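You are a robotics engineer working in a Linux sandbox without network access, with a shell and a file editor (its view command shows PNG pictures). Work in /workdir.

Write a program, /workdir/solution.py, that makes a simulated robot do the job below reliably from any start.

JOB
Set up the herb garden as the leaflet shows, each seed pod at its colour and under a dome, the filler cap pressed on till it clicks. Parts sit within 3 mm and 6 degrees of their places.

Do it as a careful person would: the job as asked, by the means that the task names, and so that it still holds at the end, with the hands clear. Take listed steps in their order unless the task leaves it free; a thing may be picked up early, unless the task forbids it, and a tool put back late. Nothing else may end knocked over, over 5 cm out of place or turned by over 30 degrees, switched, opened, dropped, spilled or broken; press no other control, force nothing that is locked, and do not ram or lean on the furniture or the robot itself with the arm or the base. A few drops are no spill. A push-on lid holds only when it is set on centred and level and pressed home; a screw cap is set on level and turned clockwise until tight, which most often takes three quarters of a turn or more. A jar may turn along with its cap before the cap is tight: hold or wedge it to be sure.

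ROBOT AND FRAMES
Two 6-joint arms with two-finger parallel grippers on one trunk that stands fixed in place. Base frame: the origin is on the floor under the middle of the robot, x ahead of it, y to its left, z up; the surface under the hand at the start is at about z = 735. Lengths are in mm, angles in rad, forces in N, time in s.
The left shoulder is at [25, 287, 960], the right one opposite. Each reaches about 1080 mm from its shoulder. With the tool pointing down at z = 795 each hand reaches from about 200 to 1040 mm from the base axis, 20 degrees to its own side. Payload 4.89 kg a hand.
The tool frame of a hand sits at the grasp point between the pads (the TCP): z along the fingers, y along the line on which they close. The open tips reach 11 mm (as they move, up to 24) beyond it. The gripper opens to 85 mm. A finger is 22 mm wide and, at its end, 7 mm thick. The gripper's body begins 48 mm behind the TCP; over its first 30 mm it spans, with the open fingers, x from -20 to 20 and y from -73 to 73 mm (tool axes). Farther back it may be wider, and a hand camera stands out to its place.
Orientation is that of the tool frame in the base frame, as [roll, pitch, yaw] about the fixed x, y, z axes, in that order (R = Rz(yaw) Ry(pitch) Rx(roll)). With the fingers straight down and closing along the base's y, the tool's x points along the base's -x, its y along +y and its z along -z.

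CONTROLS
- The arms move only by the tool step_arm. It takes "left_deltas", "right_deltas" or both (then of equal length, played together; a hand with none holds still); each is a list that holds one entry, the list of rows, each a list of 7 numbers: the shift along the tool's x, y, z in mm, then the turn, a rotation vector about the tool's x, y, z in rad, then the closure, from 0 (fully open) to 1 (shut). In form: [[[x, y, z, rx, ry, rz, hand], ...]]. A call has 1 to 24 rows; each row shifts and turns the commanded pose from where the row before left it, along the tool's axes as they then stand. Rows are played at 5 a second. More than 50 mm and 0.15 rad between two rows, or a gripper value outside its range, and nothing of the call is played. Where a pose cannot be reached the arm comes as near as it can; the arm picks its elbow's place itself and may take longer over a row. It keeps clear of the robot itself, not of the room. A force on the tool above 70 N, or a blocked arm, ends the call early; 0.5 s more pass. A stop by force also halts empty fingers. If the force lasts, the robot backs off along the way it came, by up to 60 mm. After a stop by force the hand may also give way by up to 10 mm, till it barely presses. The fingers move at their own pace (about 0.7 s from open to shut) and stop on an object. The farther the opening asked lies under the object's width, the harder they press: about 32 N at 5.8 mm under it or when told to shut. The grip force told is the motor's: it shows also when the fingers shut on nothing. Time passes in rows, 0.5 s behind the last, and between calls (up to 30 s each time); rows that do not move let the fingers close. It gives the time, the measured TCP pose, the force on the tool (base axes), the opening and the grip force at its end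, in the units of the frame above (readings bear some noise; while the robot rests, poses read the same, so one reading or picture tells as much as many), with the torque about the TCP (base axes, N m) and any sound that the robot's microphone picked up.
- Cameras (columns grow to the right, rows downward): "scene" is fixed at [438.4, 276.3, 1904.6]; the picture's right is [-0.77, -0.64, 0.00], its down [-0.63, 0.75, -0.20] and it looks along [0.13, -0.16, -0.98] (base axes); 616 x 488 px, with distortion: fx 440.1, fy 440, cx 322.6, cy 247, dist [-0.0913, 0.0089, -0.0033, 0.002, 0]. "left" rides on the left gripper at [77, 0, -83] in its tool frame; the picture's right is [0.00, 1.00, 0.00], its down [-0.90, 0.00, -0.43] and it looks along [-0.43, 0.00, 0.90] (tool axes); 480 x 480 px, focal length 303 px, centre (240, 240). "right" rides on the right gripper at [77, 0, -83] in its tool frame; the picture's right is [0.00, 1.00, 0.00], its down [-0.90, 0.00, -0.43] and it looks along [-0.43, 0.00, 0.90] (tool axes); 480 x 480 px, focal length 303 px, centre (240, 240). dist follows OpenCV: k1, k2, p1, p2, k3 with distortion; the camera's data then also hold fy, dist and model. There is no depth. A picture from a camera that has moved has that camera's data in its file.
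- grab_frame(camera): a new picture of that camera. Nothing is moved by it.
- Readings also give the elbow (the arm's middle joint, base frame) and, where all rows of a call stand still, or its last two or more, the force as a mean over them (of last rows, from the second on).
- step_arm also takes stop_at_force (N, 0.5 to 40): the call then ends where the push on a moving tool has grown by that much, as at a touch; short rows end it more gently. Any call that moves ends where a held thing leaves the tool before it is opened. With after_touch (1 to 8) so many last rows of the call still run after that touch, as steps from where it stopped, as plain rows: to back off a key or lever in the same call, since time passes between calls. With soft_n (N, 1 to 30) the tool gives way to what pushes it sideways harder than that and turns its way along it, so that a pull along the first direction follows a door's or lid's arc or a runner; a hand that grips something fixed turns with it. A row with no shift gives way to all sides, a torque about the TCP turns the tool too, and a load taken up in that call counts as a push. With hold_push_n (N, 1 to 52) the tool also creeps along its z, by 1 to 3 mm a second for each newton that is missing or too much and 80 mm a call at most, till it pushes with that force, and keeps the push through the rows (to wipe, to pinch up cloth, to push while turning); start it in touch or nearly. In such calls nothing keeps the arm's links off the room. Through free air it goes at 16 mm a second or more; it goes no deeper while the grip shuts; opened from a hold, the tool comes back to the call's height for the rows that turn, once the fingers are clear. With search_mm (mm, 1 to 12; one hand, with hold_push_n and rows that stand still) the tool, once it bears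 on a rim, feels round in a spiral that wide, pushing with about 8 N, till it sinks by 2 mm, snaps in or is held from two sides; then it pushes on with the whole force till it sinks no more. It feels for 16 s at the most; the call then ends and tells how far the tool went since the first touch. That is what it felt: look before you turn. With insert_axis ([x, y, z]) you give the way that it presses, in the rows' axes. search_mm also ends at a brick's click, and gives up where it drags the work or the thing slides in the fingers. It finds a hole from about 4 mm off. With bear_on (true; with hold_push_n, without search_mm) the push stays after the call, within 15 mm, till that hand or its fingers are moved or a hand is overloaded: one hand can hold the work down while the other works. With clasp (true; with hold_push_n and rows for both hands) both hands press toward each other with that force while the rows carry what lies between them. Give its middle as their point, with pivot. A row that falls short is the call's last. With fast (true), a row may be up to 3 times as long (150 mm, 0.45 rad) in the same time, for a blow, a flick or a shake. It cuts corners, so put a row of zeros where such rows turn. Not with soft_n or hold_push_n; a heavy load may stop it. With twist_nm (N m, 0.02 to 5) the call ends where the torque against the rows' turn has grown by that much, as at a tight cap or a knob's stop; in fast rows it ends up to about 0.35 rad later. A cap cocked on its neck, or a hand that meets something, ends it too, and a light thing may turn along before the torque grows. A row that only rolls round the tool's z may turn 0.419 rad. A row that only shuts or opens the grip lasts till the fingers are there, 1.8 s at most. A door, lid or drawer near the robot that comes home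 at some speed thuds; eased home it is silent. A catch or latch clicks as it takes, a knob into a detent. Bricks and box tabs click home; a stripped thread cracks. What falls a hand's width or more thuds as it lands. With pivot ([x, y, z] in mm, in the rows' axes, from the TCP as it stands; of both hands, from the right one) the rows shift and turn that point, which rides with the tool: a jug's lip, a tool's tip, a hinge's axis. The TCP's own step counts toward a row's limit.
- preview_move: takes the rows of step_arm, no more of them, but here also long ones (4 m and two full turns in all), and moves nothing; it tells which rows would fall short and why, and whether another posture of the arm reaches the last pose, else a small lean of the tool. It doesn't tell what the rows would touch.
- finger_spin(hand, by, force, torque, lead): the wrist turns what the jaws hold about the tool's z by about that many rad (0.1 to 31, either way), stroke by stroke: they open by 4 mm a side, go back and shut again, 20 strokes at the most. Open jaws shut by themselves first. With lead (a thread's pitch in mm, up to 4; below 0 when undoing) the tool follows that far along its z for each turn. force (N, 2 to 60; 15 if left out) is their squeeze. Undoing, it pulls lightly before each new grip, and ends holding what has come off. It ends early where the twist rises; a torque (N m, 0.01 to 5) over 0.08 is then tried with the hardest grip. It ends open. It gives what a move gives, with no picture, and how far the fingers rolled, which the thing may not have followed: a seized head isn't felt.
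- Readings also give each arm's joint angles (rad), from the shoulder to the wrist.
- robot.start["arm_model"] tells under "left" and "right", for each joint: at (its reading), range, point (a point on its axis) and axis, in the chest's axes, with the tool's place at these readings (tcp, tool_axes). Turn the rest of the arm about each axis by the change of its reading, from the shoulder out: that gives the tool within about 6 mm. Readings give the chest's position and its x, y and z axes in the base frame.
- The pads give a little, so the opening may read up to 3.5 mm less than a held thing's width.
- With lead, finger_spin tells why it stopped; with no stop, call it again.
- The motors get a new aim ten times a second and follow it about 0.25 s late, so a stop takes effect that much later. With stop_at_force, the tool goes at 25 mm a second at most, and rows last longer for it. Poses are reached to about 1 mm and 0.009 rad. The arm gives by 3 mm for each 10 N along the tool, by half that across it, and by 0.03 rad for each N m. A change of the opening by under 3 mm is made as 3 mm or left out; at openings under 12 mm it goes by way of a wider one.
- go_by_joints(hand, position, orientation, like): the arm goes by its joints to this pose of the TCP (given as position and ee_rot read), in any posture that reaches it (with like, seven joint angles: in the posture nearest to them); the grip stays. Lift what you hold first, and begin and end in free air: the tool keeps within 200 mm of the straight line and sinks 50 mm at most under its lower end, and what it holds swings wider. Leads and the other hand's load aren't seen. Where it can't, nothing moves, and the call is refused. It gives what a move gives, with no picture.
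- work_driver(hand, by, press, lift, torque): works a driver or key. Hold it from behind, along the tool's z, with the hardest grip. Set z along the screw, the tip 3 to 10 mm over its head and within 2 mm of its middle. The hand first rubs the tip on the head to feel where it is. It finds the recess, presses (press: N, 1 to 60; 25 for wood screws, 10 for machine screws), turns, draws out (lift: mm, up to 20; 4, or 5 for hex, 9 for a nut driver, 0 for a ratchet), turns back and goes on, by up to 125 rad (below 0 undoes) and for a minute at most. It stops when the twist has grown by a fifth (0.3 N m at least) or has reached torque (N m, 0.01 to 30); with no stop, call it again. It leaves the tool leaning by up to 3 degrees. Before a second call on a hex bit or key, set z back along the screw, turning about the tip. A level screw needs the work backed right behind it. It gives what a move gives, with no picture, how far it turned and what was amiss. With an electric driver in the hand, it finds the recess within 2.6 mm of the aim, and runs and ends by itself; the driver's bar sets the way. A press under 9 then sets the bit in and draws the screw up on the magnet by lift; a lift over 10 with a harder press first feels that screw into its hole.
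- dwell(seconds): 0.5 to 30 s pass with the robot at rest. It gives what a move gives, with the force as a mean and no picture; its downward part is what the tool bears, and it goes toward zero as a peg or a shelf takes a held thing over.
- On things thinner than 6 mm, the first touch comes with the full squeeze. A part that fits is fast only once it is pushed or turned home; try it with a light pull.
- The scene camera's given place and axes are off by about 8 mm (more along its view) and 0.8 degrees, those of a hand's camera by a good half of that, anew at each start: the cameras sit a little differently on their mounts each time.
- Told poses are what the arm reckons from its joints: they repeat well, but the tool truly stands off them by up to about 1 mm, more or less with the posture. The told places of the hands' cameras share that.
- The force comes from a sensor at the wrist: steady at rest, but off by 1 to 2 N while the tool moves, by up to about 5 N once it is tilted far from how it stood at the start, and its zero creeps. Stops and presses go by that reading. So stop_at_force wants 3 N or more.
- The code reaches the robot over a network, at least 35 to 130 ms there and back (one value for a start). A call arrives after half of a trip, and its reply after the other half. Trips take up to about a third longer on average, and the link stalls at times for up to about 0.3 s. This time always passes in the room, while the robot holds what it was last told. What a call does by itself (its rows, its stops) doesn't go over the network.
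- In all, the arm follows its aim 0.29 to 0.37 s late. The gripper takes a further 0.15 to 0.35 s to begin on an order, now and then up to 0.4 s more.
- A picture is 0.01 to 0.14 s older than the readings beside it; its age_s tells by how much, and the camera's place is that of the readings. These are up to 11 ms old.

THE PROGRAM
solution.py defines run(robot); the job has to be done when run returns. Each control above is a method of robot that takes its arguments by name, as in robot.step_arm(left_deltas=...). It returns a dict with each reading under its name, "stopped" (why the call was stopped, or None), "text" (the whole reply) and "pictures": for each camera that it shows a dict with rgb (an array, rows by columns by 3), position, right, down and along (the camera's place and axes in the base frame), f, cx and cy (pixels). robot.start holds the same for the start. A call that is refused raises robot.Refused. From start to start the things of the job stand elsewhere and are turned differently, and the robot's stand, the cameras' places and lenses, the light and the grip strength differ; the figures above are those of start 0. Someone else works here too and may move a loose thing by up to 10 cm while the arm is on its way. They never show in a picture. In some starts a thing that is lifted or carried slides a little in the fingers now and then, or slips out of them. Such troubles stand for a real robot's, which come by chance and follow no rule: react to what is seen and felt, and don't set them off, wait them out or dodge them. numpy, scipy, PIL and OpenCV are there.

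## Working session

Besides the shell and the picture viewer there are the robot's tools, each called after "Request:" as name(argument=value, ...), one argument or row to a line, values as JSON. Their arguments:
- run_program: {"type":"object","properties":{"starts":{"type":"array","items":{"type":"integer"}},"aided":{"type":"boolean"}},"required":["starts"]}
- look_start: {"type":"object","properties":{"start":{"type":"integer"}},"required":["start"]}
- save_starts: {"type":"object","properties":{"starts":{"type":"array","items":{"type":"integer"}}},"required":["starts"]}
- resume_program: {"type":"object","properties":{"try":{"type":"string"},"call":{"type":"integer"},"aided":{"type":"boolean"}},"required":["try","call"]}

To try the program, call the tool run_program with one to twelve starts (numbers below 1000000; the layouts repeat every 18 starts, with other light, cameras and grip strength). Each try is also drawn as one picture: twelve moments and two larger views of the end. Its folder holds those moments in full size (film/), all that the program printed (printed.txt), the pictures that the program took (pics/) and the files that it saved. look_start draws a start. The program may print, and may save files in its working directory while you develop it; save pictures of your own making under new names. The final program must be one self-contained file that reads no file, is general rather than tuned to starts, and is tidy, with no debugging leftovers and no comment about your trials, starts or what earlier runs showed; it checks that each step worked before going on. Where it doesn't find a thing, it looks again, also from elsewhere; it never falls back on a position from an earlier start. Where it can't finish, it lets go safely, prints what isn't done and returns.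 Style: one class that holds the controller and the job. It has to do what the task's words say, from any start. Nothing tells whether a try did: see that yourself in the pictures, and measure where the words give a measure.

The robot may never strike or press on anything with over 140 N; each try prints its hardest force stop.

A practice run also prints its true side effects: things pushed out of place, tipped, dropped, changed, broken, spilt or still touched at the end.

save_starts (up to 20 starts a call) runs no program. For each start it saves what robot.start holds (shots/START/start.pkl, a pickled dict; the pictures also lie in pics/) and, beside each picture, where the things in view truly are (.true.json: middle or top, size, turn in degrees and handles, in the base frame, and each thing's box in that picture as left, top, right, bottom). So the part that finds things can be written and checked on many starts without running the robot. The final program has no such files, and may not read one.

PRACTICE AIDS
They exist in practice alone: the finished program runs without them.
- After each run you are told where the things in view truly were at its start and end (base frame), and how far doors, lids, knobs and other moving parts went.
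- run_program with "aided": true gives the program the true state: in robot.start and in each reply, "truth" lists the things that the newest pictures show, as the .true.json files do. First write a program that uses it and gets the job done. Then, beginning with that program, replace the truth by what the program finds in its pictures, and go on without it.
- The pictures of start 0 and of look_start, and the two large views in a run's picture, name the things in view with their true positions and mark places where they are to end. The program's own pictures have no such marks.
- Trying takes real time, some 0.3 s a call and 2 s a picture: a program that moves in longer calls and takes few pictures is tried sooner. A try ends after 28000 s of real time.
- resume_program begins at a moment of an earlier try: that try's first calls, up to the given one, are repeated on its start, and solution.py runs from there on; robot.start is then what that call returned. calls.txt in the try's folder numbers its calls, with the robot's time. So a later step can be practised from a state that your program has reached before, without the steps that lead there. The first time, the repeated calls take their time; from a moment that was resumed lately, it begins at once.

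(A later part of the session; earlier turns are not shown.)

```bash
cd /workdir/dev && sed -n 420,760p ../solution.py
```

```text
    spots = [frame(UP * length / 2) @ turn('z', face) @ turn('y', 90) @ frame(-UP * depth) for face in ACROSS_Y]
    return [grasp for spot in spots for grasp in grasps(spot, length, ACROSS_X, SLANTED, 2)]


def part(name, pieces, period=360, holds=(), toppled=(), **traits):
    """A kind of thing.

    period: the turn in degrees after which it is the same again, 0 if it is round.
    toppled: the turns that lay it down. entry: how far it goes down into or over its seat.
    nests: how deep it may stand in a hole. shelves: the heights at which other things may lie on it.
    proof: the share of its edges that pictures have to show. black: whether it is darker than all round it.
    leeway, rise, slant: how far off its place its top may look, how much too high any corner, and how tilted.
    drop: how far above its seat it may be let go. squeeze: how far under its width the fingers are sent.
    spiral: how widely its seat is felt for.
    """
    usual = dict(entry=0, nests=0, shelves=(), proof=0.4, black=False, leeway=4, rise=12, slant=6, drop=4,
                 squeeze=9, spiral=4)
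    kind = shape(pieces, name=name, period=period, grasps=holds, **usual | traits)
    kind.large, kind.seated = kind.size.max() > 150, kind
    lying = [attitude @ frame(-kind.middle) for attitude in toppled]
    kind.lying = [raised(pose, -apply(pose, kind.points)[:, 2].min()) for pose in lying]
    return kind


def tray(rack_y, *fittings):
    rim = walls(0, 0, 282.4, 328.4, 0, 10.5, 5)[0], block(0, 0, 282.4, 328.4, 0, 10.5)[1]
    floor = [solid(0, 0, 274, 320, 0, TRAY_FLOOR)], []
    return part('tray', [rim, floor, block(0, rack_y, 256, 40, 4, 26), *fittings], shelves=(26,))


POST_STAND = [solid(-95, -115, 40, 24, 4, 33)], walls(-95, -115, 40, 24, 4, 33, 4.3)[1]
TRAYS = {'left': tray(-26, POST_STAND), 'right': tray(-30.5)}
TANK_FLOOR = [solid(0, 0, 255, 114.5, 0, 6)], block(0, 0, 255, 114.5, 0, 9)[1]
TANK = part('tank', [walls(0, 0, 259, 118.6, 0, 76, 2.1), walls(0, 74.4, 41, 26.4, 0, 76, 5.2),
                     walls(0, 33.2, 47.4, 37.3, 9, 16.5, 2.7), TANK_FLOOR,
                     block(124.4, 0, 6, 114, 9, 70.3), block(-124.4, 0, 6, 114, 9, 70.3)], shelves=(9,))
PUMP = part('pump', [block(0, 0, 39.4, 29.7, 0, 33), lathe(0, 0, [(4.7, 33), (4.7, 43.5)])], 180,
            grasps(frame(UP * 20), 40, ACROSS_X, SLANTED) + grasps(frame(UP * 25), 40, ACROSS_X, cost=4)
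            + grasps(frame(UP * 22), 30, ACROSS_Y, SLANTED) + grasps(frame(UP * 35), 9, ALL_ROUND, cost=25)
            + side_grasps(17, 40, 0, ACROSS_X, 4) + side_grasps(17, 30, -3, ACROSS_Y, 4),
            [turn('x', 90), turn('y', 90)], entry=8, proof=0.26, black=True)
DECK = part('deck', [block(0, 0, 250, 110, 0, 5), lathe(0, 37.2, [(13, 5), (13, 23.5)]), hole(0, 37.2, 8.8, 23.5),
                     *(hole(x, y, 15.8, 5) for x, y in HOLES),
                     *(([], outline(x, -39.8, 36.3, 7.6, 5.3, sort=MARK)) for x, _ in HOLES)], 360,
            grasps(frame((0, 37.2, 8)), 26, ACROSS_X) + grasps(frame((0, 37.2, 8)), 26, ALL_ROUND, cost=4), entry=5,
            shelves=(5.5,), proof=0.38, rise=3.7, drop=3)
# In the tank the deck's dark outline cannot be told from the dark gap round it.
DECK.seated = with_edges(DECK, DECK.edges[(np.abs(DECK.edges[:, :2]) < (124, 54)).all(1)])
CAP = part('filler cap', [lathe(0, 0, [(16.5, 0), (16.5, 13.1)])], 0, grasps(frame(UP * 3), 33, ALL_ROUND),
           entry=10, proof=0.56)
POT = part('net pot', [lathe(0, 0, [(11.8, 0), (13.8, 20), (15.8, 39.9), (19.1, 39.9), (19.1, 52)]),
                       hole(0, 0, 13.3, 52)], 0,
           grasps(frame(UP * 42.5), 38, ALL_ROUND, SLANTED) + side_grasps(44, 38, 5, ACROSS_Y)
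           + side_grasps(25, 29, 5, ACROSS_Y) + end_grasps(52, 6), [turn('y', 80)], entry=40, nests=41, proof=0.48,
           leeway=6, slant=20, drop=8, squeeze=5.5)
POD = part('seed pod', [lathe(0, 0, [(7.5, 0), (9.4, 23), (11.2, 45.7), (11.3, 45.7), (11.3, 59.9)])], 0,
           grasps(frame(UP * 50), 22, ALL_ROUND, SLANTED) + side_grasps(48, 22, 5, ACROSS_Y) + end_grasps(60, 4),
           [turn('y', 85)], entry=46, nests=48, leeway=6, slant=20, drop=8, squeeze=3)
DOME = part('dome', [lathe(0, 0, [(20.9, 0), (20.7, 20), (20, 27), (18.3, 32), (12, 35), (5, 36)])], 0,
            grasps(frame(UP * 11), 43, ALL_ROUND), entry=12, clear=True, proof=0.36, leeway=9, slant=20, drop=6,
            squeeze=4.5)
# On a pot the dome's foot cannot be told from the pot's rim.
DOME.seated = with_edges(DOME, DOME.edges[DOME.edges[:, 2] > 13])
POST = part('lamp post', [block(0, 0, 30, 14, 0, 173), block(0, 0, 22, 9.5, 173, 198)], 180,
            grasps(frame(UP * 148), 14, ACROSS_Y, SLANTED) + grasps(frame(UP * 148), 30, ACROSS_X, SLANTED)
            + [grasp for height in (65, 95, 115, 135) for width, depth, faces, cost in
               ((30, 1, ACROSS_X, 18), (30, 5, ACROSS_X, 4), (30, 12, ACROSS_X, 2), (14, 9, ACROSS_Y, 2))
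               for grasp in side_grasps(height, width, depth, faces, cost + 4 + abs(height - 95) / 20)],
            [turn('x', 90), turn('y', 90)], entry=57, nests=59, proof=0.44, leeway=7, drop=25, spiral=7)
HOOD = part('lamp hood', [walls(0, 0, 33, 21, 0, 28, 5.3), block(0, -87.2, 234, 49.2, 0, 13.3),
                          block(0, -36.5, 32.6, 52, 0, 12.6), hole(95.9, -87.2, 5.6, 13.3)], 360,
            grasps(frame((0, -44, 2)), 33, ACROSS_X, SLANTED), entry=25, shelves=(13,), proof=0.5, leeway=6)
STOCK = ((DECK, 'left'), (HOOD, 'right'), (POT, 'left'), (POD, 'right'), (CAP, 'left'), (DOME, 'right'),
         (POST, 'left'), (PUMP, 'left'))


def leaflet_steps():
    """The steps in the leaflet's order: a kind of part, the step that it sits on, and where on that."""
    def step(kind, base, *offset):
        return Record(kind=kind, base=base, offset=frame(offset), part=None, hue=np.zeros(3), tries=0)

    deck, post = step(DECK, None, 0, 0, 70.3), step(POST, None, 0, 74.4, 19)
    pots = [step(POT, deck, *HOLES[index], -34.6) for index in (2, 1, 3, 0, 4)]
    return [step(PUMP, None, 0, 33, 9), deck, step(CAP, deck, 0, 37.2, 13.4), *pots,
            *(step(POD, pot, 0, 0, 4) for pot in pots), *(step(DOME, pot, 0, 0, 40) for pot in pots),
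            post, step(HOOD, post, 0, 0, 173)]


# ---------------------------------------------------------------- pictures
# What a fit may change: each column is a twist of the size to be expected.
ANY_WAY = np.diag([5, 5, 5, 0.1, 0.1, 0.1])
UPRIGHT = ANY_WAY[:, [0, 1, 2, 5]]
SLIDING = ANY_WAY[:, [0, 1, 5]]


def edge_maps(rgb, blur):
    """A picture's gradient tensor, the slope that counts as faint in it, and the directions of its edges."""
    rgb = cv2.GaussianBlur(rgb, (0, 0), blur)
    gx, gy = cv2.Scharr(rgb, -1, 1, 0, scale=1 / 32), cv2.Scharr(rgb, -1, 0, 1, scale=1 / 32)
    xx, xy, yy = (gx * gx).mean(2), (gx * gy).mean(2), (gy * gy).mean(2)
    faint = 1.6 * float(np.percentile(xx + yy, 35)) ** 0.5 + 0.012 * cv2.GaussianBlur(rgb.mean(2), (0, 0), 2)
    # Directions are doubled angles, so that they can be blurred and do not depend on the sign of the step.
    directions = np.dstack([xx - yy, 2 * xy]) / (xx + yy + faint ** 2)[..., None]
    return np.dstack([xx, 2 * xy, yy]), faint, cv2.GaussianBlur(directions, (0, 0), 1.0)


def make_view(rgb, told, f, centre, fingers=NOTHING):
    """A picture with its camera and its edges. fingers are the placed solids of the hand that took it."""
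    rgb = np.asarray(rgb, np.float32)
    tensor, faint, directions = edge_maps(rgb, 0.7)
    return Record(rgb=rgb, told=told, pose=told, f=f, centre=centre, fingers=fingers,
                  tensor=tensor, faint=faint, fine=directions, coarse=edge_maps(rgb, 1.8)[2])


def view_of(picture, opening):
    axes = Rotation.from_matrix(np.stack([picture['right'], picture['down'], picture['along']], 1)).as_matrix()
    told = frame(picture['position'], axes)
    return make_view(picture['rgb'], told, picture['f'], np.array([picture['cx'], picture['cy']]) - 0.5,
                     placed(hand_shape(round(opening)).fingers, told @ inv(CAMERA)))


def project(view, points):
    local = (points - view.pose[:3, 3]) @ view.pose[:3, :3]
    return view.centre + view.f * local[..., :2] / np.maximum(local[..., 2:], 1.0)


def rays(view, pixels, pose=None):
    axes = (view.pose if pose is None else pose)[:3, :3]
    flat = (pixels - view.centre) / view.f
    return unit(flat @ axes[:, :2].T + axes[:, 2])


def in_picture(view, pixels, margin=4):
    return ((pixels > margin) & (pixels < np.array(view.rgb.shape[1::-1]) - 1 - margin)).all(-1)


def sample(image, pixels):
    """Interpolated values of an image at an array of pixel positions; zero outside it."""
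    flat = pixels.reshape(-1, 2).astype(np.float32)
    padded = np.vstack([flat, np.zeros((1024 - len(flat) % 1024, 2), np.float32)]).reshape(-1, 1024, 2)
    values = cv2.remap(image, padded, None, cv2.INTER_LINEAR)
    return values.reshape(-1, *image.shape[2:])[:len(flat)].reshape(*pixels.shape[:-1], *image.shape[2:])


def image_normals(view, points, tangents):
    along = unit(project(view, points + tangents) - project(view, points))
    return np.stack([-along[..., 1], along[..., 0]], -1)


def visible_edges(kind, pose, view, others):
    """Indices, places and normals in the picture of the edge samples that this view should show."""
    points = apply(pose, kind.edges[:, :3])
    sight = unit(apply(inv(pose), view.pose[:3, 3]) - kind.edges[:, :3])
    facing_1, facing_2 = (kind.edges[:, 3:6] * sight).sum(1), (kind.edges[:, 6:9] * sight).sum(1)
    tangents = unit(np.cross(kind.edges[:, 3:6], kind.edges[:, 6:9]))
    crease = np.minimum(facing_1, facing_2) > kind.edges[:, 9]
    shows = ((facing_1 * facing_2 < 0) | crease) & (np.abs((tangents * sight).sum(1)) < 0.985)
    index = np.flatnonzero(shows & in_picture(view, project(view, points)))
    blockers = in_sight_line(np.vstack([placed(kind.solids, pose), view.fingers, others]), kind, pose, view)
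    index = index[~hidden(blockers, points[index], view.pose[:3, 3])]
    return index, points[index], image_normals(view, points[index], tangents[index] @ pose[:3, :3].T)


def in_sight_line(solids, kind, pose, view):
    """Those of the solids that are near enough to the line of sight to hide some of a thing."""
    middle = apply(pose, kind.middle)
    way = unit(view.pose[:3, 3] - middle)
    offset = solids[:, :3] - middle
    aside = norm(offset - np.maximum(offset @ way, 0)[:, None] * way, axis=1)
    return solids[aside < norm(solids[:, 3:6], axis=1) + norm(kind.size) / 2]


def nearest_edges(view, points, normals, span):
    """Offset in pixels along each normal to the likeliest edge in the picture, and how distinct it is."""
    steps = np.arange(-np.ceil(span) - 1, np.ceil(span) + 1.1, 0.5)
    along = normals[:, ::-1] * (1, -1)
    pixels = project(view, points)[:, None] + steps[:, None] * normals[:, None]
    tensor = sum(sample(view.tensor, pixels + shift * along[:, None]) for shift in (-1.2, 0, 1.2)) / 3
    across = (tensor * np.c_[normals[:, 0] ** 2, normals.prod(1), normals[:, 1] ** 2][:, None]).sum(-1)
    total = tensor[..., 0] + tensor[..., 2]
    distinct = (np.maximum(2 * across - total, 0) / (total + sample(view.faint, pixels) ** 2 + 1e-6))[:, 2:-2]
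    slope = np.sqrt(np.maximum(across, 0))
    before, here, after = slope[:, :-4], slope[:, 2:-2], slope[:, 4:]
    distinct *= (here >= slope[:, 1:-3]) & (here > slope[:, 3:-1])
    offset = steps[2:-2] + np.clip(0.5 * (after - before) / np.maximum(2 * here - before - after, 1e-6), -0.6, 0.6)
    best = np.arange(len(points)), (distinct * np.sqrt(here) * np.exp(-(offset / span) ** 2)).argmax(1)
    return offset[best], distinct[best]


def match(kind, pose, views, others):
    """The share of a thing's expected edges that the views show, and how many edge samples they expect."""
    found = [np.zeros(0)]
    for view in views:
        _, points, normals = visible_edges(kind, pose, view, others)
        if len(points):
            offset, distinct = nearest_edges(view, points, normals, 2)
            found.append(distinct * np.exp(-(offset / 1.5) ** 2))
    found = np.concatenate(found)
    return found.sum() / (len(found) + 3), len(found)


def fit(kind, pose, views, others, freedom, spans=(5, 3, 2, 1.5), pivot=None):
    """Refines a pose on the edges in the views. freedom's columns are the twists to expect about the pivot."""
    start, amounts = pose, np.zeros(freedom.shape[1])
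    pivot = apply(pose, kind.middle) if pivot is None else pivot
    for span in spans:
        slopes, misses, weights = [], [], []
        for view in views:
            _, points, normals = visible_edges(kind, pose, view, others)
            if len(points):
                offset, distinct = nearest_edges(view, points, normals, span)
                pixels = project(view, points)
                shift = np.stack([((project(view, points + axis) - pixels) * normals).sum(1) for axis in np.eye(3)], 1)
                slopes.append(np.c_[shift, np.cross(points - pivot, shift)] @ freedom)
                misses.append(offset + slopes[-1] @ amounts)
                weights.append(distinct)
        if not slopes:
            break
        slopes, misses, weights = np.vstack(slopes), np.concatenate(misses), np.concatenate(weights)
        for scale in (1, 0.6, 0.4, 0.4, 0.4):
            trust = weights / (1 + ((misses - slopes @ amounts) / (span * scale)) ** 2) ** 2
            amounts = np.linalg.solve(slopes.T * trust @ slopes + np.eye(len(amounts)), slopes.T @ (trust * misses))
        pose = nudged(start, freedom @ amounts, pivot)
    return pose


def best_fit(kind, starts, views, others, *how):
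    """The best of the fits from these starts, and how it matches the views."""
    poses = [fit(kind, start, views, others, *how) for start in starts]
    return max(((pose, *match(kind, pose, views, others)) for pose in poses), key=lambda found: found[1])


def as_seen(kind, pose, view, others):
    """A kind with its edges moved to where a close view shows them, which allows for dents and rounded corners."""
    index, points, normals = visible_edges(kind, pose, view, others)
    edges = kind.edges.copy()
    if len(index):
        offset, distinct = nearest_edges(view, points, normals, 4)
        shifts = offset * (distinct > 0.4) * apply(inv(view.pose), points)[:, 2] / view.f
        edges[index, :3] = apply(inv(pose), points + shifts[:, None] * normals @ view.pose[:3, :2].T)
    return with_edges(kind, edges, solids=grown(kind.solids, -1.2))


def slid(kind, pose, views, others):
    """The likeliest pose of a held thing that may have slid or turned between the pads; the first view is its hand's."""
    axes, pads, near = views[0].tool[:3, :3], apply(views[0].tool, (0, 0, 14)), np.arange(-14, 14.1, 0.7)
    freedom = np.kron(np.eye(2), axes) * (1, 0.3, 1, 0.004, 0.02, 0.004)
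    expected, found = match(kind, pose, views, others)[1] + 1, []
    for angles in np.arange(-22, 23).reshape(9, 5):
        turned = [nudged(pose, np.r_[0, 0, 0, angle * axes[:, 1]], pads) for angle in np.radians(angles)]
        start = likeliest(kind, turned, grid(near, [0], near) @ axes.T, views, 0.008)
        best = fit(kind, start, views, others, freedom, (3, 2, 1.5), pads)
        score, count = match(kind, best, views, others)
        motion = best @ inv(pose)
        change = angle_between(motion[:3, :3] @ axes[:, 2], axes[:, 2]) + norm(apply(motion, pads) - pads)
        found.append(Record(pose=best, cost=0.008 * change - score * min(count / expected, 1) ** 0.5))
    return min(found, key=cost_of).pose


def shift_scores(kind, pose, shifts, views, coarse=False):
    """For each shift of a pose, from -1 to 1, how well the pictures' edges run along the thing's."""
    total, count = np.zeros(len(shifts)), 10
    for view in views:
        _, points, normals = visible_edges(kind, pose, view, NOTHING)
        if len(points):
            stride = len(points) // 60 + 1
            x, y, z = (np.float32(a)[:, None] + np.float32(b) for a, b in
                       zip(apply(inv(view.pose), points[::stride]).T, (shifts @ view.pose[:3, :3]).T))
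            scale = np.float32(view.f) / np.maximum(z, 1)
            found = cv2.remap(view.coarse if coarse else view.fine, x * scale + np.float32(view.centre[0]),
                              y * scale + np.float32(view.centre[1]), cv2.INTER_LINEAR)
            nx, ny = np.float32(normals[::stride]).T
            total += stride * ((nx * nx - ny * ny) @ found[..., 0] + 2 * nx * ny @ found[..., 1])
            count += len(points)
    return total / count


def likeliest(kind, poses, shifts, views, reluctance=0.0):
    """The best of these poses under any of these shifts; reluctance is the cost of a mm of shift."""
    scores = np.array([shift_scores(kind, pose, shifts, views) for pose in poses]) - reluctance * norm(shifts, axis=1)
    pose, shift = np.unravel_index(scores.argmax(), scores.shape)
    return frame(shifts[shift]) @ poses[pose]


def perched(kind, seat, views):
    """The likeliest pose of a part that is in its seat or has caught on the way in."""
    middle, aside = apply(seat, kind.middle), np.arange(-15, 16, 1.5)
    tilts = np.arctan(np.arange(-20, 21, 5) / max(kind.size.max(), 50))
    poses = [nudged(seat, np.r_[0, 0, 0, tilt, 0], middle) for tilt in grid(tilts, tilts)]
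    return likeliest(kind, poses, grid(aside, aside, np.arange(0, kind.entry + 9, 2)), views_of(middle, views, 4))


def views_of(point, views, count):
    """The nearest of the views that have this point in sight."""
    showing = [view for view in views if in_picture(view, project(view, point), 15)
               and not hidden(view.fingers, point[None], view.pose[:3, 3])[0]]
    return sorted(showing, key=lambda view: norm(view.pose[:3, 3] - point))[:count]


def search(kind, rests, low, high, floor, views, count):
    """The likeliest poses of a thing that rests in one of these ways between two corners of an area."""
    reach = max(norm(apply(rest, kind.edges[:, :3])[:, :2], axis=1).max() for rest in rests)
    step = 5 if reach > 80 else 2
    attitudes = [turn('z', yaw) @ rest for rest in rests for yaw in
                 np.arange(0, kind.period + 0.1 if tilt_of(rest) < 1 else 360, np.degrees(2 * step / reach))]
    shifts = grid(*[step * np.arange(-15, 16)] * 2, [0])
    cells = grid(*(np.arange(a + 15 * step, b + 15 * step, 31 * step) for a, b in zip(low, high)), [floor])
    scores = np.array([[shift_scores(kind, frame(cell) @ attitude, shifts, near, step > 2) for attitude in attitudes]
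                       for cell, near in ((cell, views_of(cell, views, 4)) for cell in cells)])
    places, best, poses = cells[:, None] + shifts, scores.max(1), []
    for _ in range(count):
        cell, shift = np.unravel_index(best.argmax(), best.shape)
        attitude = attitudes[scores[cell, :, shift].argmax()]
        # A large thing's outline hardly tells its front from its back.
        poses += [frame(places[cell, shift]) @ turn('z', yaw) @ attitude for yaw in ((0, 180) if step > 2 else [0])]
        best[norm(places - places[cell, shift], axis=-1) < 6 * step] = -1
    return poses


def colours(view, points):
    return sample(view.rgb, project(view, points))


def seen_colours(points, views, solids):
    """The colours that the views show at these points, in units of each picture's mean brightness."""
    return np.vstack([np.ones((1, 3))] + [colours(view, points[~hidden(solids, points, view.pose[:3, 3])]) / view.rgb.mean()
                                          for view in views_of(points.mean(0), views, 4)])


def tint(points, views, solids):
    """A vector for the colour of a surface, whatever its brightness; it is zero for grey."""
    shades = np.log(seen_colours(points, views, solids) + 0.25)
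    return np.median(shades - shades.mean(1, keepdims=True), axis=0)


def darkest_patch(views, low, high, floor, width=280):
    """The middle of the darkest square of this width on a level surface."""
    xs, ys = (np.arange(a - width / 2, b + width / 2, 10) for a, b in zip(low, high))
    points = grid(xs, ys, [floor])
    seen = np.array([in_picture(view, project(view, points)) & ~hidden(view.fingers, points, view.pose[:3, 3])
                     for view in views])
```

```bash
cd /workdir/dev && sed -n 760,1130p ../solution.py
```

```text
                     for view in views])
    shade = np.array([np.log((colours(view, points).max(1) + 5) / view.rgb.mean()) for view in views])
    shade = np.clip((shade * seen).sum(0) / np.maximum(seen.sum(0), 1), -0.4, 0).reshape(len(xs), len(ys))
    return points[cv2.blur(shade, (width // 10,) * 2, borderType=cv2.BORDER_CONSTANT).argmin()]


def greyscale(channel):
    return (255 * (channel / 255) ** 0.7).astype(np.uint8)


def unexplained_segments(view, things):
    """The ends of the long straight edges in a view that belong to none of these things."""
    ends = np.vstack([cv2.createLineSegmentDetector().detect(greyscale(view.rgb[..., channel]))[0]
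                      for channel in (0, 2)]).reshape(-1, 2, 2)
    ends = ends[norm(ends[:, 1] - ends[:, 0], axis=1) > 35]
    length, along = norm(ends[:, 1] - ends[:, 0], axis=1), unit(ends[:, 1] - ends[:, 0])
    hits = np.zeros(len(ends))
    for thing in things:
        _, points, normals = visible_edges(thing.kind, thing.pose, view, NOTHING)
        offset = project(view, points)[:, None] - ends.mean(1)
        ahead, aside = (np.abs((offset * axis).sum(2)) for axis in (along, along[:, ::-1] * (1, -1)))
        hits += ((ahead < length / 2) & (aside < 3) & (np.abs(normals @ along.T) < 0.04)).sum(0)
    return ends[hits < length / 18]


def straight_lines(views, floor, things, known, count):
    """Straight edges above the floor and off the known solids that the views agree on, the clearest first."""
    segments = [(view, rays(view, unexplained_segments(view, things))) for view in views]
    lines = [np.zeros((0, 2, 3))]
    for (one, rays_1), (two, rays_2) in combinations(segments, 2):
        planes = np.cross(rays_2[:, 0], rays_2[:, 1])
        way = planes @ (two.pose[:3, 3] - one.pose[:3, 3]) / (rays_1 @ planes.T + 1e-12)
        ends = (one.pose[:3, 3] + way[..., None] * rays_1[:, :, None]).swapaxes(1, 2).reshape(-1, 2, 3)
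        length, height = norm(ends[:, 0] - ends[:, 1], axis=1), ends[..., 2] - floor
        lines.append(ends[(length > 50) & (length < 190) & (height.min(1) > -3) & (height.max(1) < 215)
                          & (height.mean(1) > 9) & (height.min(1) < 100)])
    lines = np.vstack(lines)
    points = np.linspace(lines[:, 0], lines[:, 1], 12, axis=1)
    scores, counts = np.zeros(len(lines)), np.full(len(lines), 2.0)
    for view in views:
        pixels = project(view, points)
        nx, ny = np.moveaxis(image_normals(view, points, unit(lines[:, 1:] - lines[:, :1])), -1, 0)
        scores += (sample(view.fine, pixels) * np.stack([nx * nx - ny * ny, 2 * nx * ny], -1)).sum(-1).mean(1)
        counts += in_picture(view, pixels).mean(1)
    points, distinct = points[np.argsort(-scores / counts)[:5000]], []
    while len(points) and len(distinct) < count:
        line, along = points[0], unit(points[0, -1] - points[0, 0])
        points = points[norm(np.cross(points[:, [0, -1]] - line[0], along), axis=2).max(1) > 6]
        if np.median(distances(known, line, 10)) > 5:
            distinct.append((line.mean(0), along))
    return distinct


def poses_along(kind, point, along, views):
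    """Likely poses of a long thing that has one of its long edges on this line."""
    axes = Rotation.align_vectors([along], [UP])[0].as_matrix()
    centred = frame(-kind.middle)

    def shifted(poses, *steps):
        shifts = grid(*steps) @ axes.T
        scores = np.array([shift_scores(kind, pose @ centred, shifts, views) for pose in poses])
        return [frame(shifts[scores[i].argmax()]) @ poses[i] for i in np.argsort(-scores.max(1))]

    across = np.arange(-18, 19, 1.5)
    for rolled in shifted([frame(point, axes) @ turn('z', roll) for roll in range(0, 180, 12)], across, across, [0])[:2]:
        for pose in shifted([rolled, rolled @ turn('x', 180)], (-1.5, 0, 1.5), (-1.5, 0, 1.5), np.arange(-90, 90, 1.5)):
            yield pose @ centred


def crossing(pose_1, rays_1, pose_2, rays_2):
    """For pairs of rays from two cameras: the angle by which they miss, and the nearer way to where they meet."""
    base = pose_2[:3, 3] - pose_1[:3, 3]
    normal = np.cross(rays_1, rays_2)
    square = (normal ** 2).sum(1) + 1e-12
    way_1, way_2 = ((np.cross(base, other) * normal).sum(1) / square for other in (rays_2, rays_1))
    return normal @ base / np.sqrt(square) / (np.hypot(way_1, way_2) + 1e-6), way_1, way_2


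def mount_from_pads(views):
    """How a camera sits off its told mount, going by the open fingers, which alone stay sharp in its mean picture."""
    mean = make_view(np.mean([view.rgb for view in views], 0), CAMERA, views[0].f, views[0].centre)
    pads, across = open_pads(), np.arange(-12.6, 12.7, 0.9)
    shifts = grid(across, across, np.arange(-21, 22, 1.2)) @ CAMERA[:3, :3].T
    pose = likeliest(pads, [frame()], shifts, [mean])
    pose = fit(pads, pose, [mean], NOTHING, ANY_WAY * (1, 1, 1, 0.1, 0.1, 0.1), (2.5, 2, 1.5, 1.5))
    return inv(CAMERA) @ inv(pose) @ CAMERA


def calibrate(views):
    """How a hand's camera sits off its told mount, and the points in the room that its views share."""
    sift = cv2.SIFT_create(1500, contrastThreshold=0.01, enable_precise_upscale=True)
    features = []
    for view in views:
        grey = greyscale(view.rgb.mean(2))
        keys, descriptors = sift.detectAndCompute(grey, None)
        if len(keys) > 2:
            features.append((view, np.array([key.pt for key in keys]), descriptors))

    def meet(pair, mount):
        one, pixels_1, two, pixels_2 = pair
        pose_1, pose_2 = one.told @ mount, two.told @ mount
        miss, way_1, way_2 = crossing(pose_1, rays(one, pixels_1, pose_1), pose_2, rays(two, pixels_2, pose_2))
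        return miss * one.f, np.minimum(way_1, way_2), pose_1[:3, 3] + way_1[:, None] * rays(one, pixels_1, pose_1)

    first_guess, pairs = mount_from_pads(views), []
    for (one, pixels_1, first), (two, pixels_2, second) in combinations(features, 2):
        matches = np.array([(a.queryIdx, a.trainIdx) for a, b in cv2.BFMatcher().knnMatch(first, second, k=2)
                            if a.distance < 0.75 * b.distance], int).reshape(-1, 2)
        a, b = pixels_1[matches[:, 0]], pixels_2[matches[:, 1]]
        miss, way, _ = meet((one, a, two, b), first_guess)
        keep = (np.abs(miss) < 4) & (way > 170) & (way < 8 * spacing(one.told, two.told))
        if keep.sum() > 5:
            pairs.append((one, a[keep], two, b[keep]))

    def mounted(milliradians):
        return nudged(first_guess, np.r_[0, 0, 0, milliradians / 1000], apply(inv(CAMERA), (0, 0, -8)))

    def misses(milliradians):
        return np.concatenate([meet(pair, mounted(milliradians))[0] for pair in pairs] + [milliradians / 2])

    amounts = least_squares(misses, np.zeros(3), loss='cauchy', f_scale=0.6).x
    mount = mounted(amounts)
    points = [place[np.abs(miss) < 0.8] for miss, _, place in (meet(pair, mount) for pair in pairs)]
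    return mount, np.vstack(points + [np.zeros((0, 3))])


def upright_board(points, floor):
    """A solid round the steep plane in which most of the points lie, down to the floor."""
    if len(points) < 12:
        return NOTHING
    a, b, c = points[np.random.default_rng(0).integers(len(points), size=(3, 400))]
    normals = unit(np.cross(b - a, c - a))
    inside = np.abs(points @ normals.T - (a * normals).sum(1)) < 5
    points = points[inside[:, (inside.sum(0) * (norm(normals[:, :2], axis=1) > 0.6)).argmax()]]
    points = points[(norm(points[:, None] - points, axis=2) < 50).sum(1) > 4]
    if len(points) < 12:
        return NOTHING
    normal = np.linalg.svd(points - points.mean(0), full_matrices=False)[2][2]
    across = unit(np.cross(normal, UP))
    pose = frame(points.mean(0), np.c_[across, normal, np.cross(across, normal)])
    x, _, z = apply(inv(pose), points).T
    foot = (floor - pose[2, 3]) / pose[2, 2]
    return placed(np.array([solid((x.min() + x.max()) / 2, 0, np.ptp(x) + 60, 14, foot, z.max() + 30)]), pose)


class Gardener:
    """Drives the robot, keeps track of the parts and puts them together."""

    def __init__(self, robot):
        self.robot, self.reading, self.heard = robot, robot.start, ''
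        self.aim = {hand: self.measured(hand) for hand in HANDS}
        self.opening = dict.fromkeys(HANDS, WIDE_OPEN)
        self.mount = dict.fromkeys(HANDS, frame())
        self.table, self.leaflet = 735.0, NOTHING
        self.steps = leaflet_steps()
        self.things = [Record(kind=kind, pose=None, last_seen=None, sought_at=None, misses=0)
                       for kind in (*TRAYS.values(), TANK, *(step.kind for step in self.steps))]
        self.trays, self.tank = dict(zip(TRAYS, self.things)), self.things[2]
        self.out_of_reach = {hand: [] for hand in HANDS}
        self.held = None
        self.inspected = None

    # ------------------------------------------------------------ moving

    def measured(self, hand):
        axes = Rotation.from_euler('xyz', self.reading[hand + '_ee_rot']).as_matrix()
        return frame(self.reading[hand + '_position'], axes)

    def width(self, hand):
        return self.reading[hand + '_grip_width']

    def force(self, hand):
        return np.array(self.reading[hand + '_contact_force'])

    def load(self, hand):
        """The thing that a hand holds, if any."""
        return self.held.thing if self.held and self.held.hand == hand else None

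    def play(self, hand, rows, **options):
        """Plays rows of shifts and turns; tells whether they ran to their end."""
        rows = [[*row, 1 - self.opening[hand] / WIDE_OPEN] for row in np.asarray(rows).tolist()]
        for first in range(0, len(rows), 24):
            try:
                self.reading = self.robot.step_arm(**{hand + '_deltas': [rows[first:first + 24]]}, **options)
            except self.robot.Refused as refusal:
                raise Mishap(f'a move was refused: {refusal}') from refusal
            self.heard += str(self.reading.get('heard') or '')
            if self.reading['stopped'] or self.fell_short():
                return False
        return True

    def fell_short(self):
        return 'out of reach' in self.reading['text']

    def move(self, hand, *goals, stride=45, **options):
        """Moves through the poses and comes to rest; tells whether the hand got there."""
        legs = [path(hand, start, end, stride) for start, end in zip((self.aim[hand], *goals), goals)]
        poses = np.vstack([[self.aim[hand]], *legs, [goals[-1]] * 2])
        drift = 6 + 0.025 * spacing(self.aim[hand], goals[-1])
        arrived = (self.play(hand, rows_along(poses), **options)
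                   and spacing(self.measured(hand), goals[-1]) < drift + 0.4 * norm(self.force(hand)))
        self.aim[hand] = goals[-1] if arrived else self.measured(hand)
        if self.fell_short() and spacing(self.aim[hand], goals[-1]) < 200:
            self.out_of_reach[hand].append(goals[-1])
        if self.load(hand):
            self.check_grip(settle=not arrived)
        return arrived

    def set_fingers(self, hand, opening):
        self.opening[hand] = float(np.clip(opening, 0, WIDE_OPEN))
        self.play(hand, np.zeros((4, 6)))

    def gripping(self, hand):
        return self.width(hand) > 3 and self.reading[hand + '_grasp_force'] > 4

    def check_grip(self, settle):
        """Keeps track of the held thing, or of where it fell from."""
        hand, thing = self.held.hand, self.held.thing
        thing.pose = self.measured(hand) @ thing.in_hand
        thing.last_seen = middle_of(thing)
        if settle:
            self.set_fingers(hand, self.opening[hand])
        if not self.gripping(hand):
            self.held = None
            self.lose(thing)
            self.move(hand, raised(self.aim[hand], max(self.table + 260 - self.aim[hand][2, 3], 20)), stride=20)
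            raise Mishap(f'the {thing.kind.name} slipped out of the fingers')

    def travel(self, hand, goal, roughly=False):
        """Goes to a pose in free air, or roughly as near as the arm reaches, over whatever is in the way."""
        start, load = self.aim[hand], self.load(hand)
        solids, points = self.room(load).solids, hand_shape(round(self.width(hand))).points[::3]
        if load:
            points = np.vstack([points, apply(load.in_hand, load.kind.points[::2])])

        def clearance(tool):
            return min(distances(solids, apply(tool, points), 18).min(),
                       distances(solids, arm(hand, tool).joints, 88).min() - 70)

        needed = min(clearance(start), clearance(goal)) - 1
        for level in np.arange(min(start[2, 3], goal[2, 3], self.table + 400), self.table + 480, 20):
            out, back = (raised(pose, max(level - pose[2, 3], 0)) for pose in (start, goal))
            if all(clearance(tool) > needed for tool in sweep(hand, out, back, 2 * len(path(hand, out, back, 35)))):
                break
        if not (self.move(hand, out, back, goal, stride=32 if load else 45) or roughly and self.fell_short()):
            raise Mishap(f'the {hand} hand was stopped on its way')

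    def stand_aside(self, hand):
        """Lifts a hand away to its own side."""
        rest = tool_down((430, 560 * HANDS[hand], self.table + 440))
        if self.load(hand):
            x, y, _ = self.trays[hand].last_seen
            rest = frame((0.8 * x, y + 120 * HANDS[hand], self.table + 330), self.aim[hand][:3, :3])
        if spacing(self.aim[hand], rest) > 10:
            self.travel(hand, rest, roughly=True)

    def take_turn(self, hand):
        """Clears the table for one hand."""
        self.stand_aside(OTHER[hand])

    # ------------------------------------------------------------ knowing where things are

    def located(self, *without):
        return [thing for thing in self.things if thing.pose is not None and thing not in without]

    def missing(self, kind=None):
        return [thing for thing in self.things if thing.pose is None and kind in (None, thing.kind)]

    def garden(self):
        """The tank and the parts that are in their places."""
        return [self.tank, *(step.part for step in self.steps if step.part)]

    def loose(self, kind=None):
        """The parts that are not yet in their places."""
        garden = self.garden()
        return [thing for thing in self.things if thing.kind.grasps and thing not in garden and kind in (None, thing.kind)]

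    def opaque(self, *without):
        return np.vstack([self.leaflet, *(placed(thing.kind.solids, thing.pose)
                                          for thing in self.located(*without) if not thing.kind.clear)])

    def seat(self, step):
        """Where the part of a step belongs."""
        base = step.base
        return (self.tank.pose if base is None else base.part.pose if base.part else self.seat(base)) @ step.offset

    def floor_under(self, point):
        trays = [tray.pose[2, 3] + TRAY_FLOOR for tray in self.trays.values() if tray.pose is not None
                 and (np.abs(apply(inv(tray.pose), point)[:2]) < tray.kind.size[:2] / 2).all()]
        return max(trays, default=self.table)

    def lose(self, thing):
        thing.pose, thing.sought_at = None, None

    def impossible(self, kind, pose, score):
        """Whether a finding would hang in the air, be inside something, or be a drawing on the leaflet."""
        def exposed(kind, pose):
            points = np.vstack([kind.points, (kind.points + kind.middle) / 2]) if kind is PUMP else kind.points
            return apply(pose, points[points[:, 2] >= kind.nests * (tilt_of(pose) < 15)])

        def inside(solids, points):
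            return (distances(solids, points, 0) < -overlap).sum() > 1

        middle, points = apply(pose, kind.middle), apply(pose, kind.points)
        overlap = 4.5 if score > kind.proof + 0.15 else 2.5
        at_seat = self.tank.pose is not None and tilt_of(pose) < 35 and any(
            norm(middle - apply(self.seat(step), kind.middle)) < 25 for step in self.steps if step.kind is kind)
        return (points[:, 2].min() < self.table - 6 or distances(self.room().solids, points, 7).min() > 6
                or kind is POST and distances(self.leaflet, points, 16).min() < 15
                or any(other.kind is kind and norm(middle - middle_of(other)) < 15 for other in self.located())
                or any(inside(placed(kind.solids, pose), exposed(other.kind, other.pose))
                       or inside(placed(other.kind.solids, other.pose), exposed(kind, pose))
                       for other in self.located(*(self.garden() if at_seat else ()))))

    # ------------------------------------------------------------ looking

    def snap(self, hand):
        picture = self.robot.grab_frame(camera=hand)['pictures'][hand]
        view = view_of(picture, self.width(hand))
        view.pose, view.tool = view.told @ self.mount[hand], view.told @ inv(CAMERA)
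        self.aim[hand] = frame(view.tool[:3, 3], self.aim[hand][:3, :3])
        return view

    def look_at(self, hand, target, angles, distance):
        """Pictures of a spot from each (yaw, lean), taken from above anything that may stand there."""
        hand, views = OTHER[hand] if self.load(hand) else hand, []
        self.take_turn(hand)
        self.opening[hand] = WIDE_OPEN
        for yaw, lean in angles:
            self.travel(hand, viewpoint(hand, target, distance, yaw * HANDS[hand], lean, self.table + 255), roughly=True)
            views.append(self.snap(hand))
        return views

    def evidence(self, kind, pose, views, others):
        """How well the views bear out that a thing has this pose."""
        near = views_of(apply(pose, kind.middle), views, 5)
        edges = match(kind, pose, near, others)[0] + shift_scores(kind, pose, np.zeros((1, 3)), near)[0]
        inside = apply(pose, 0.7 * kind.points + 0.3 * kind.middle)
        too_bright = kind.black and np.percentile(seen_colours(inside, near, others), 70) > 0.58
        return edges / 2 if len(near) > 1 and not too_bright else 0

    def judge(self, kind, poses, views):
        """The poses refined, each with its evidence."""
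        others = self.opaque()
        for pose in poses:
            near, upright = views_of(apply(pose, kind.middle), views, 5), tilt_of(pose) < 0.01
            pose = fit(kind, pose, near, others, UPRIGHT if upright else ANY_WAY)
            above = pose[2, 3] - self.floor_under(pose[:3, 3])
            if upright and kind.grasps and -10 < above < 5:
                pose = fit(kind, raised(pose, -above), near, others, SLIDING, (2, 1.5))
            yield Record(pose=pose, score=self.evidence(kind, pose, views, others))

    def candidates(self, kind, centre, radius, views):
        """Batches of likely poses for things of a kind: standing, lying, at their seats, on top of other things."""
        low, high = np.array(centre[:2]) - radius, np.array(centre[:2]) + radius
        floor, count = self.table + TRAY_FLOOR / 2, 3 if kind.size[0] > 200 else 20
        yield search(kind, [frame()], low, high, floor, views, count)
        if kind is POST:
            near = views_of(np.array([*centre[:2], floor]), views, 7)
            yield [pose for point, along in straight_lines(near, self.table, self.located(), self.opaque(), 10)
                   for pose in poses_along(kind, point, along, views_of(point, views, 5))]
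        elif kind.lying:
            yield search(kind, kind.lying, low, high, floor, views, count)
        if kind.grasps and self.tank.pose is not None:
            seats = [self.seat(step) for step in self.steps if step.kind is kind and not step.part]
            yield [perched(kind, seat, views) for seat in seats if norm(seat[:2, 3] - centre[:2]) < radius]
            for thing in self.located():
                for level in thing.kind.shelves if tilt_of(thing.pose) < 5 else ():
                    outline_points = apply(thing.pose, thing.kind.points)[:, :2]
                    first, last = np.maximum(low, outline_points.min(0)), np.minimum(high, outline_points.max(0))
                    for rests in ([frame()], kind.lying) if (first < last).all() else ():
```

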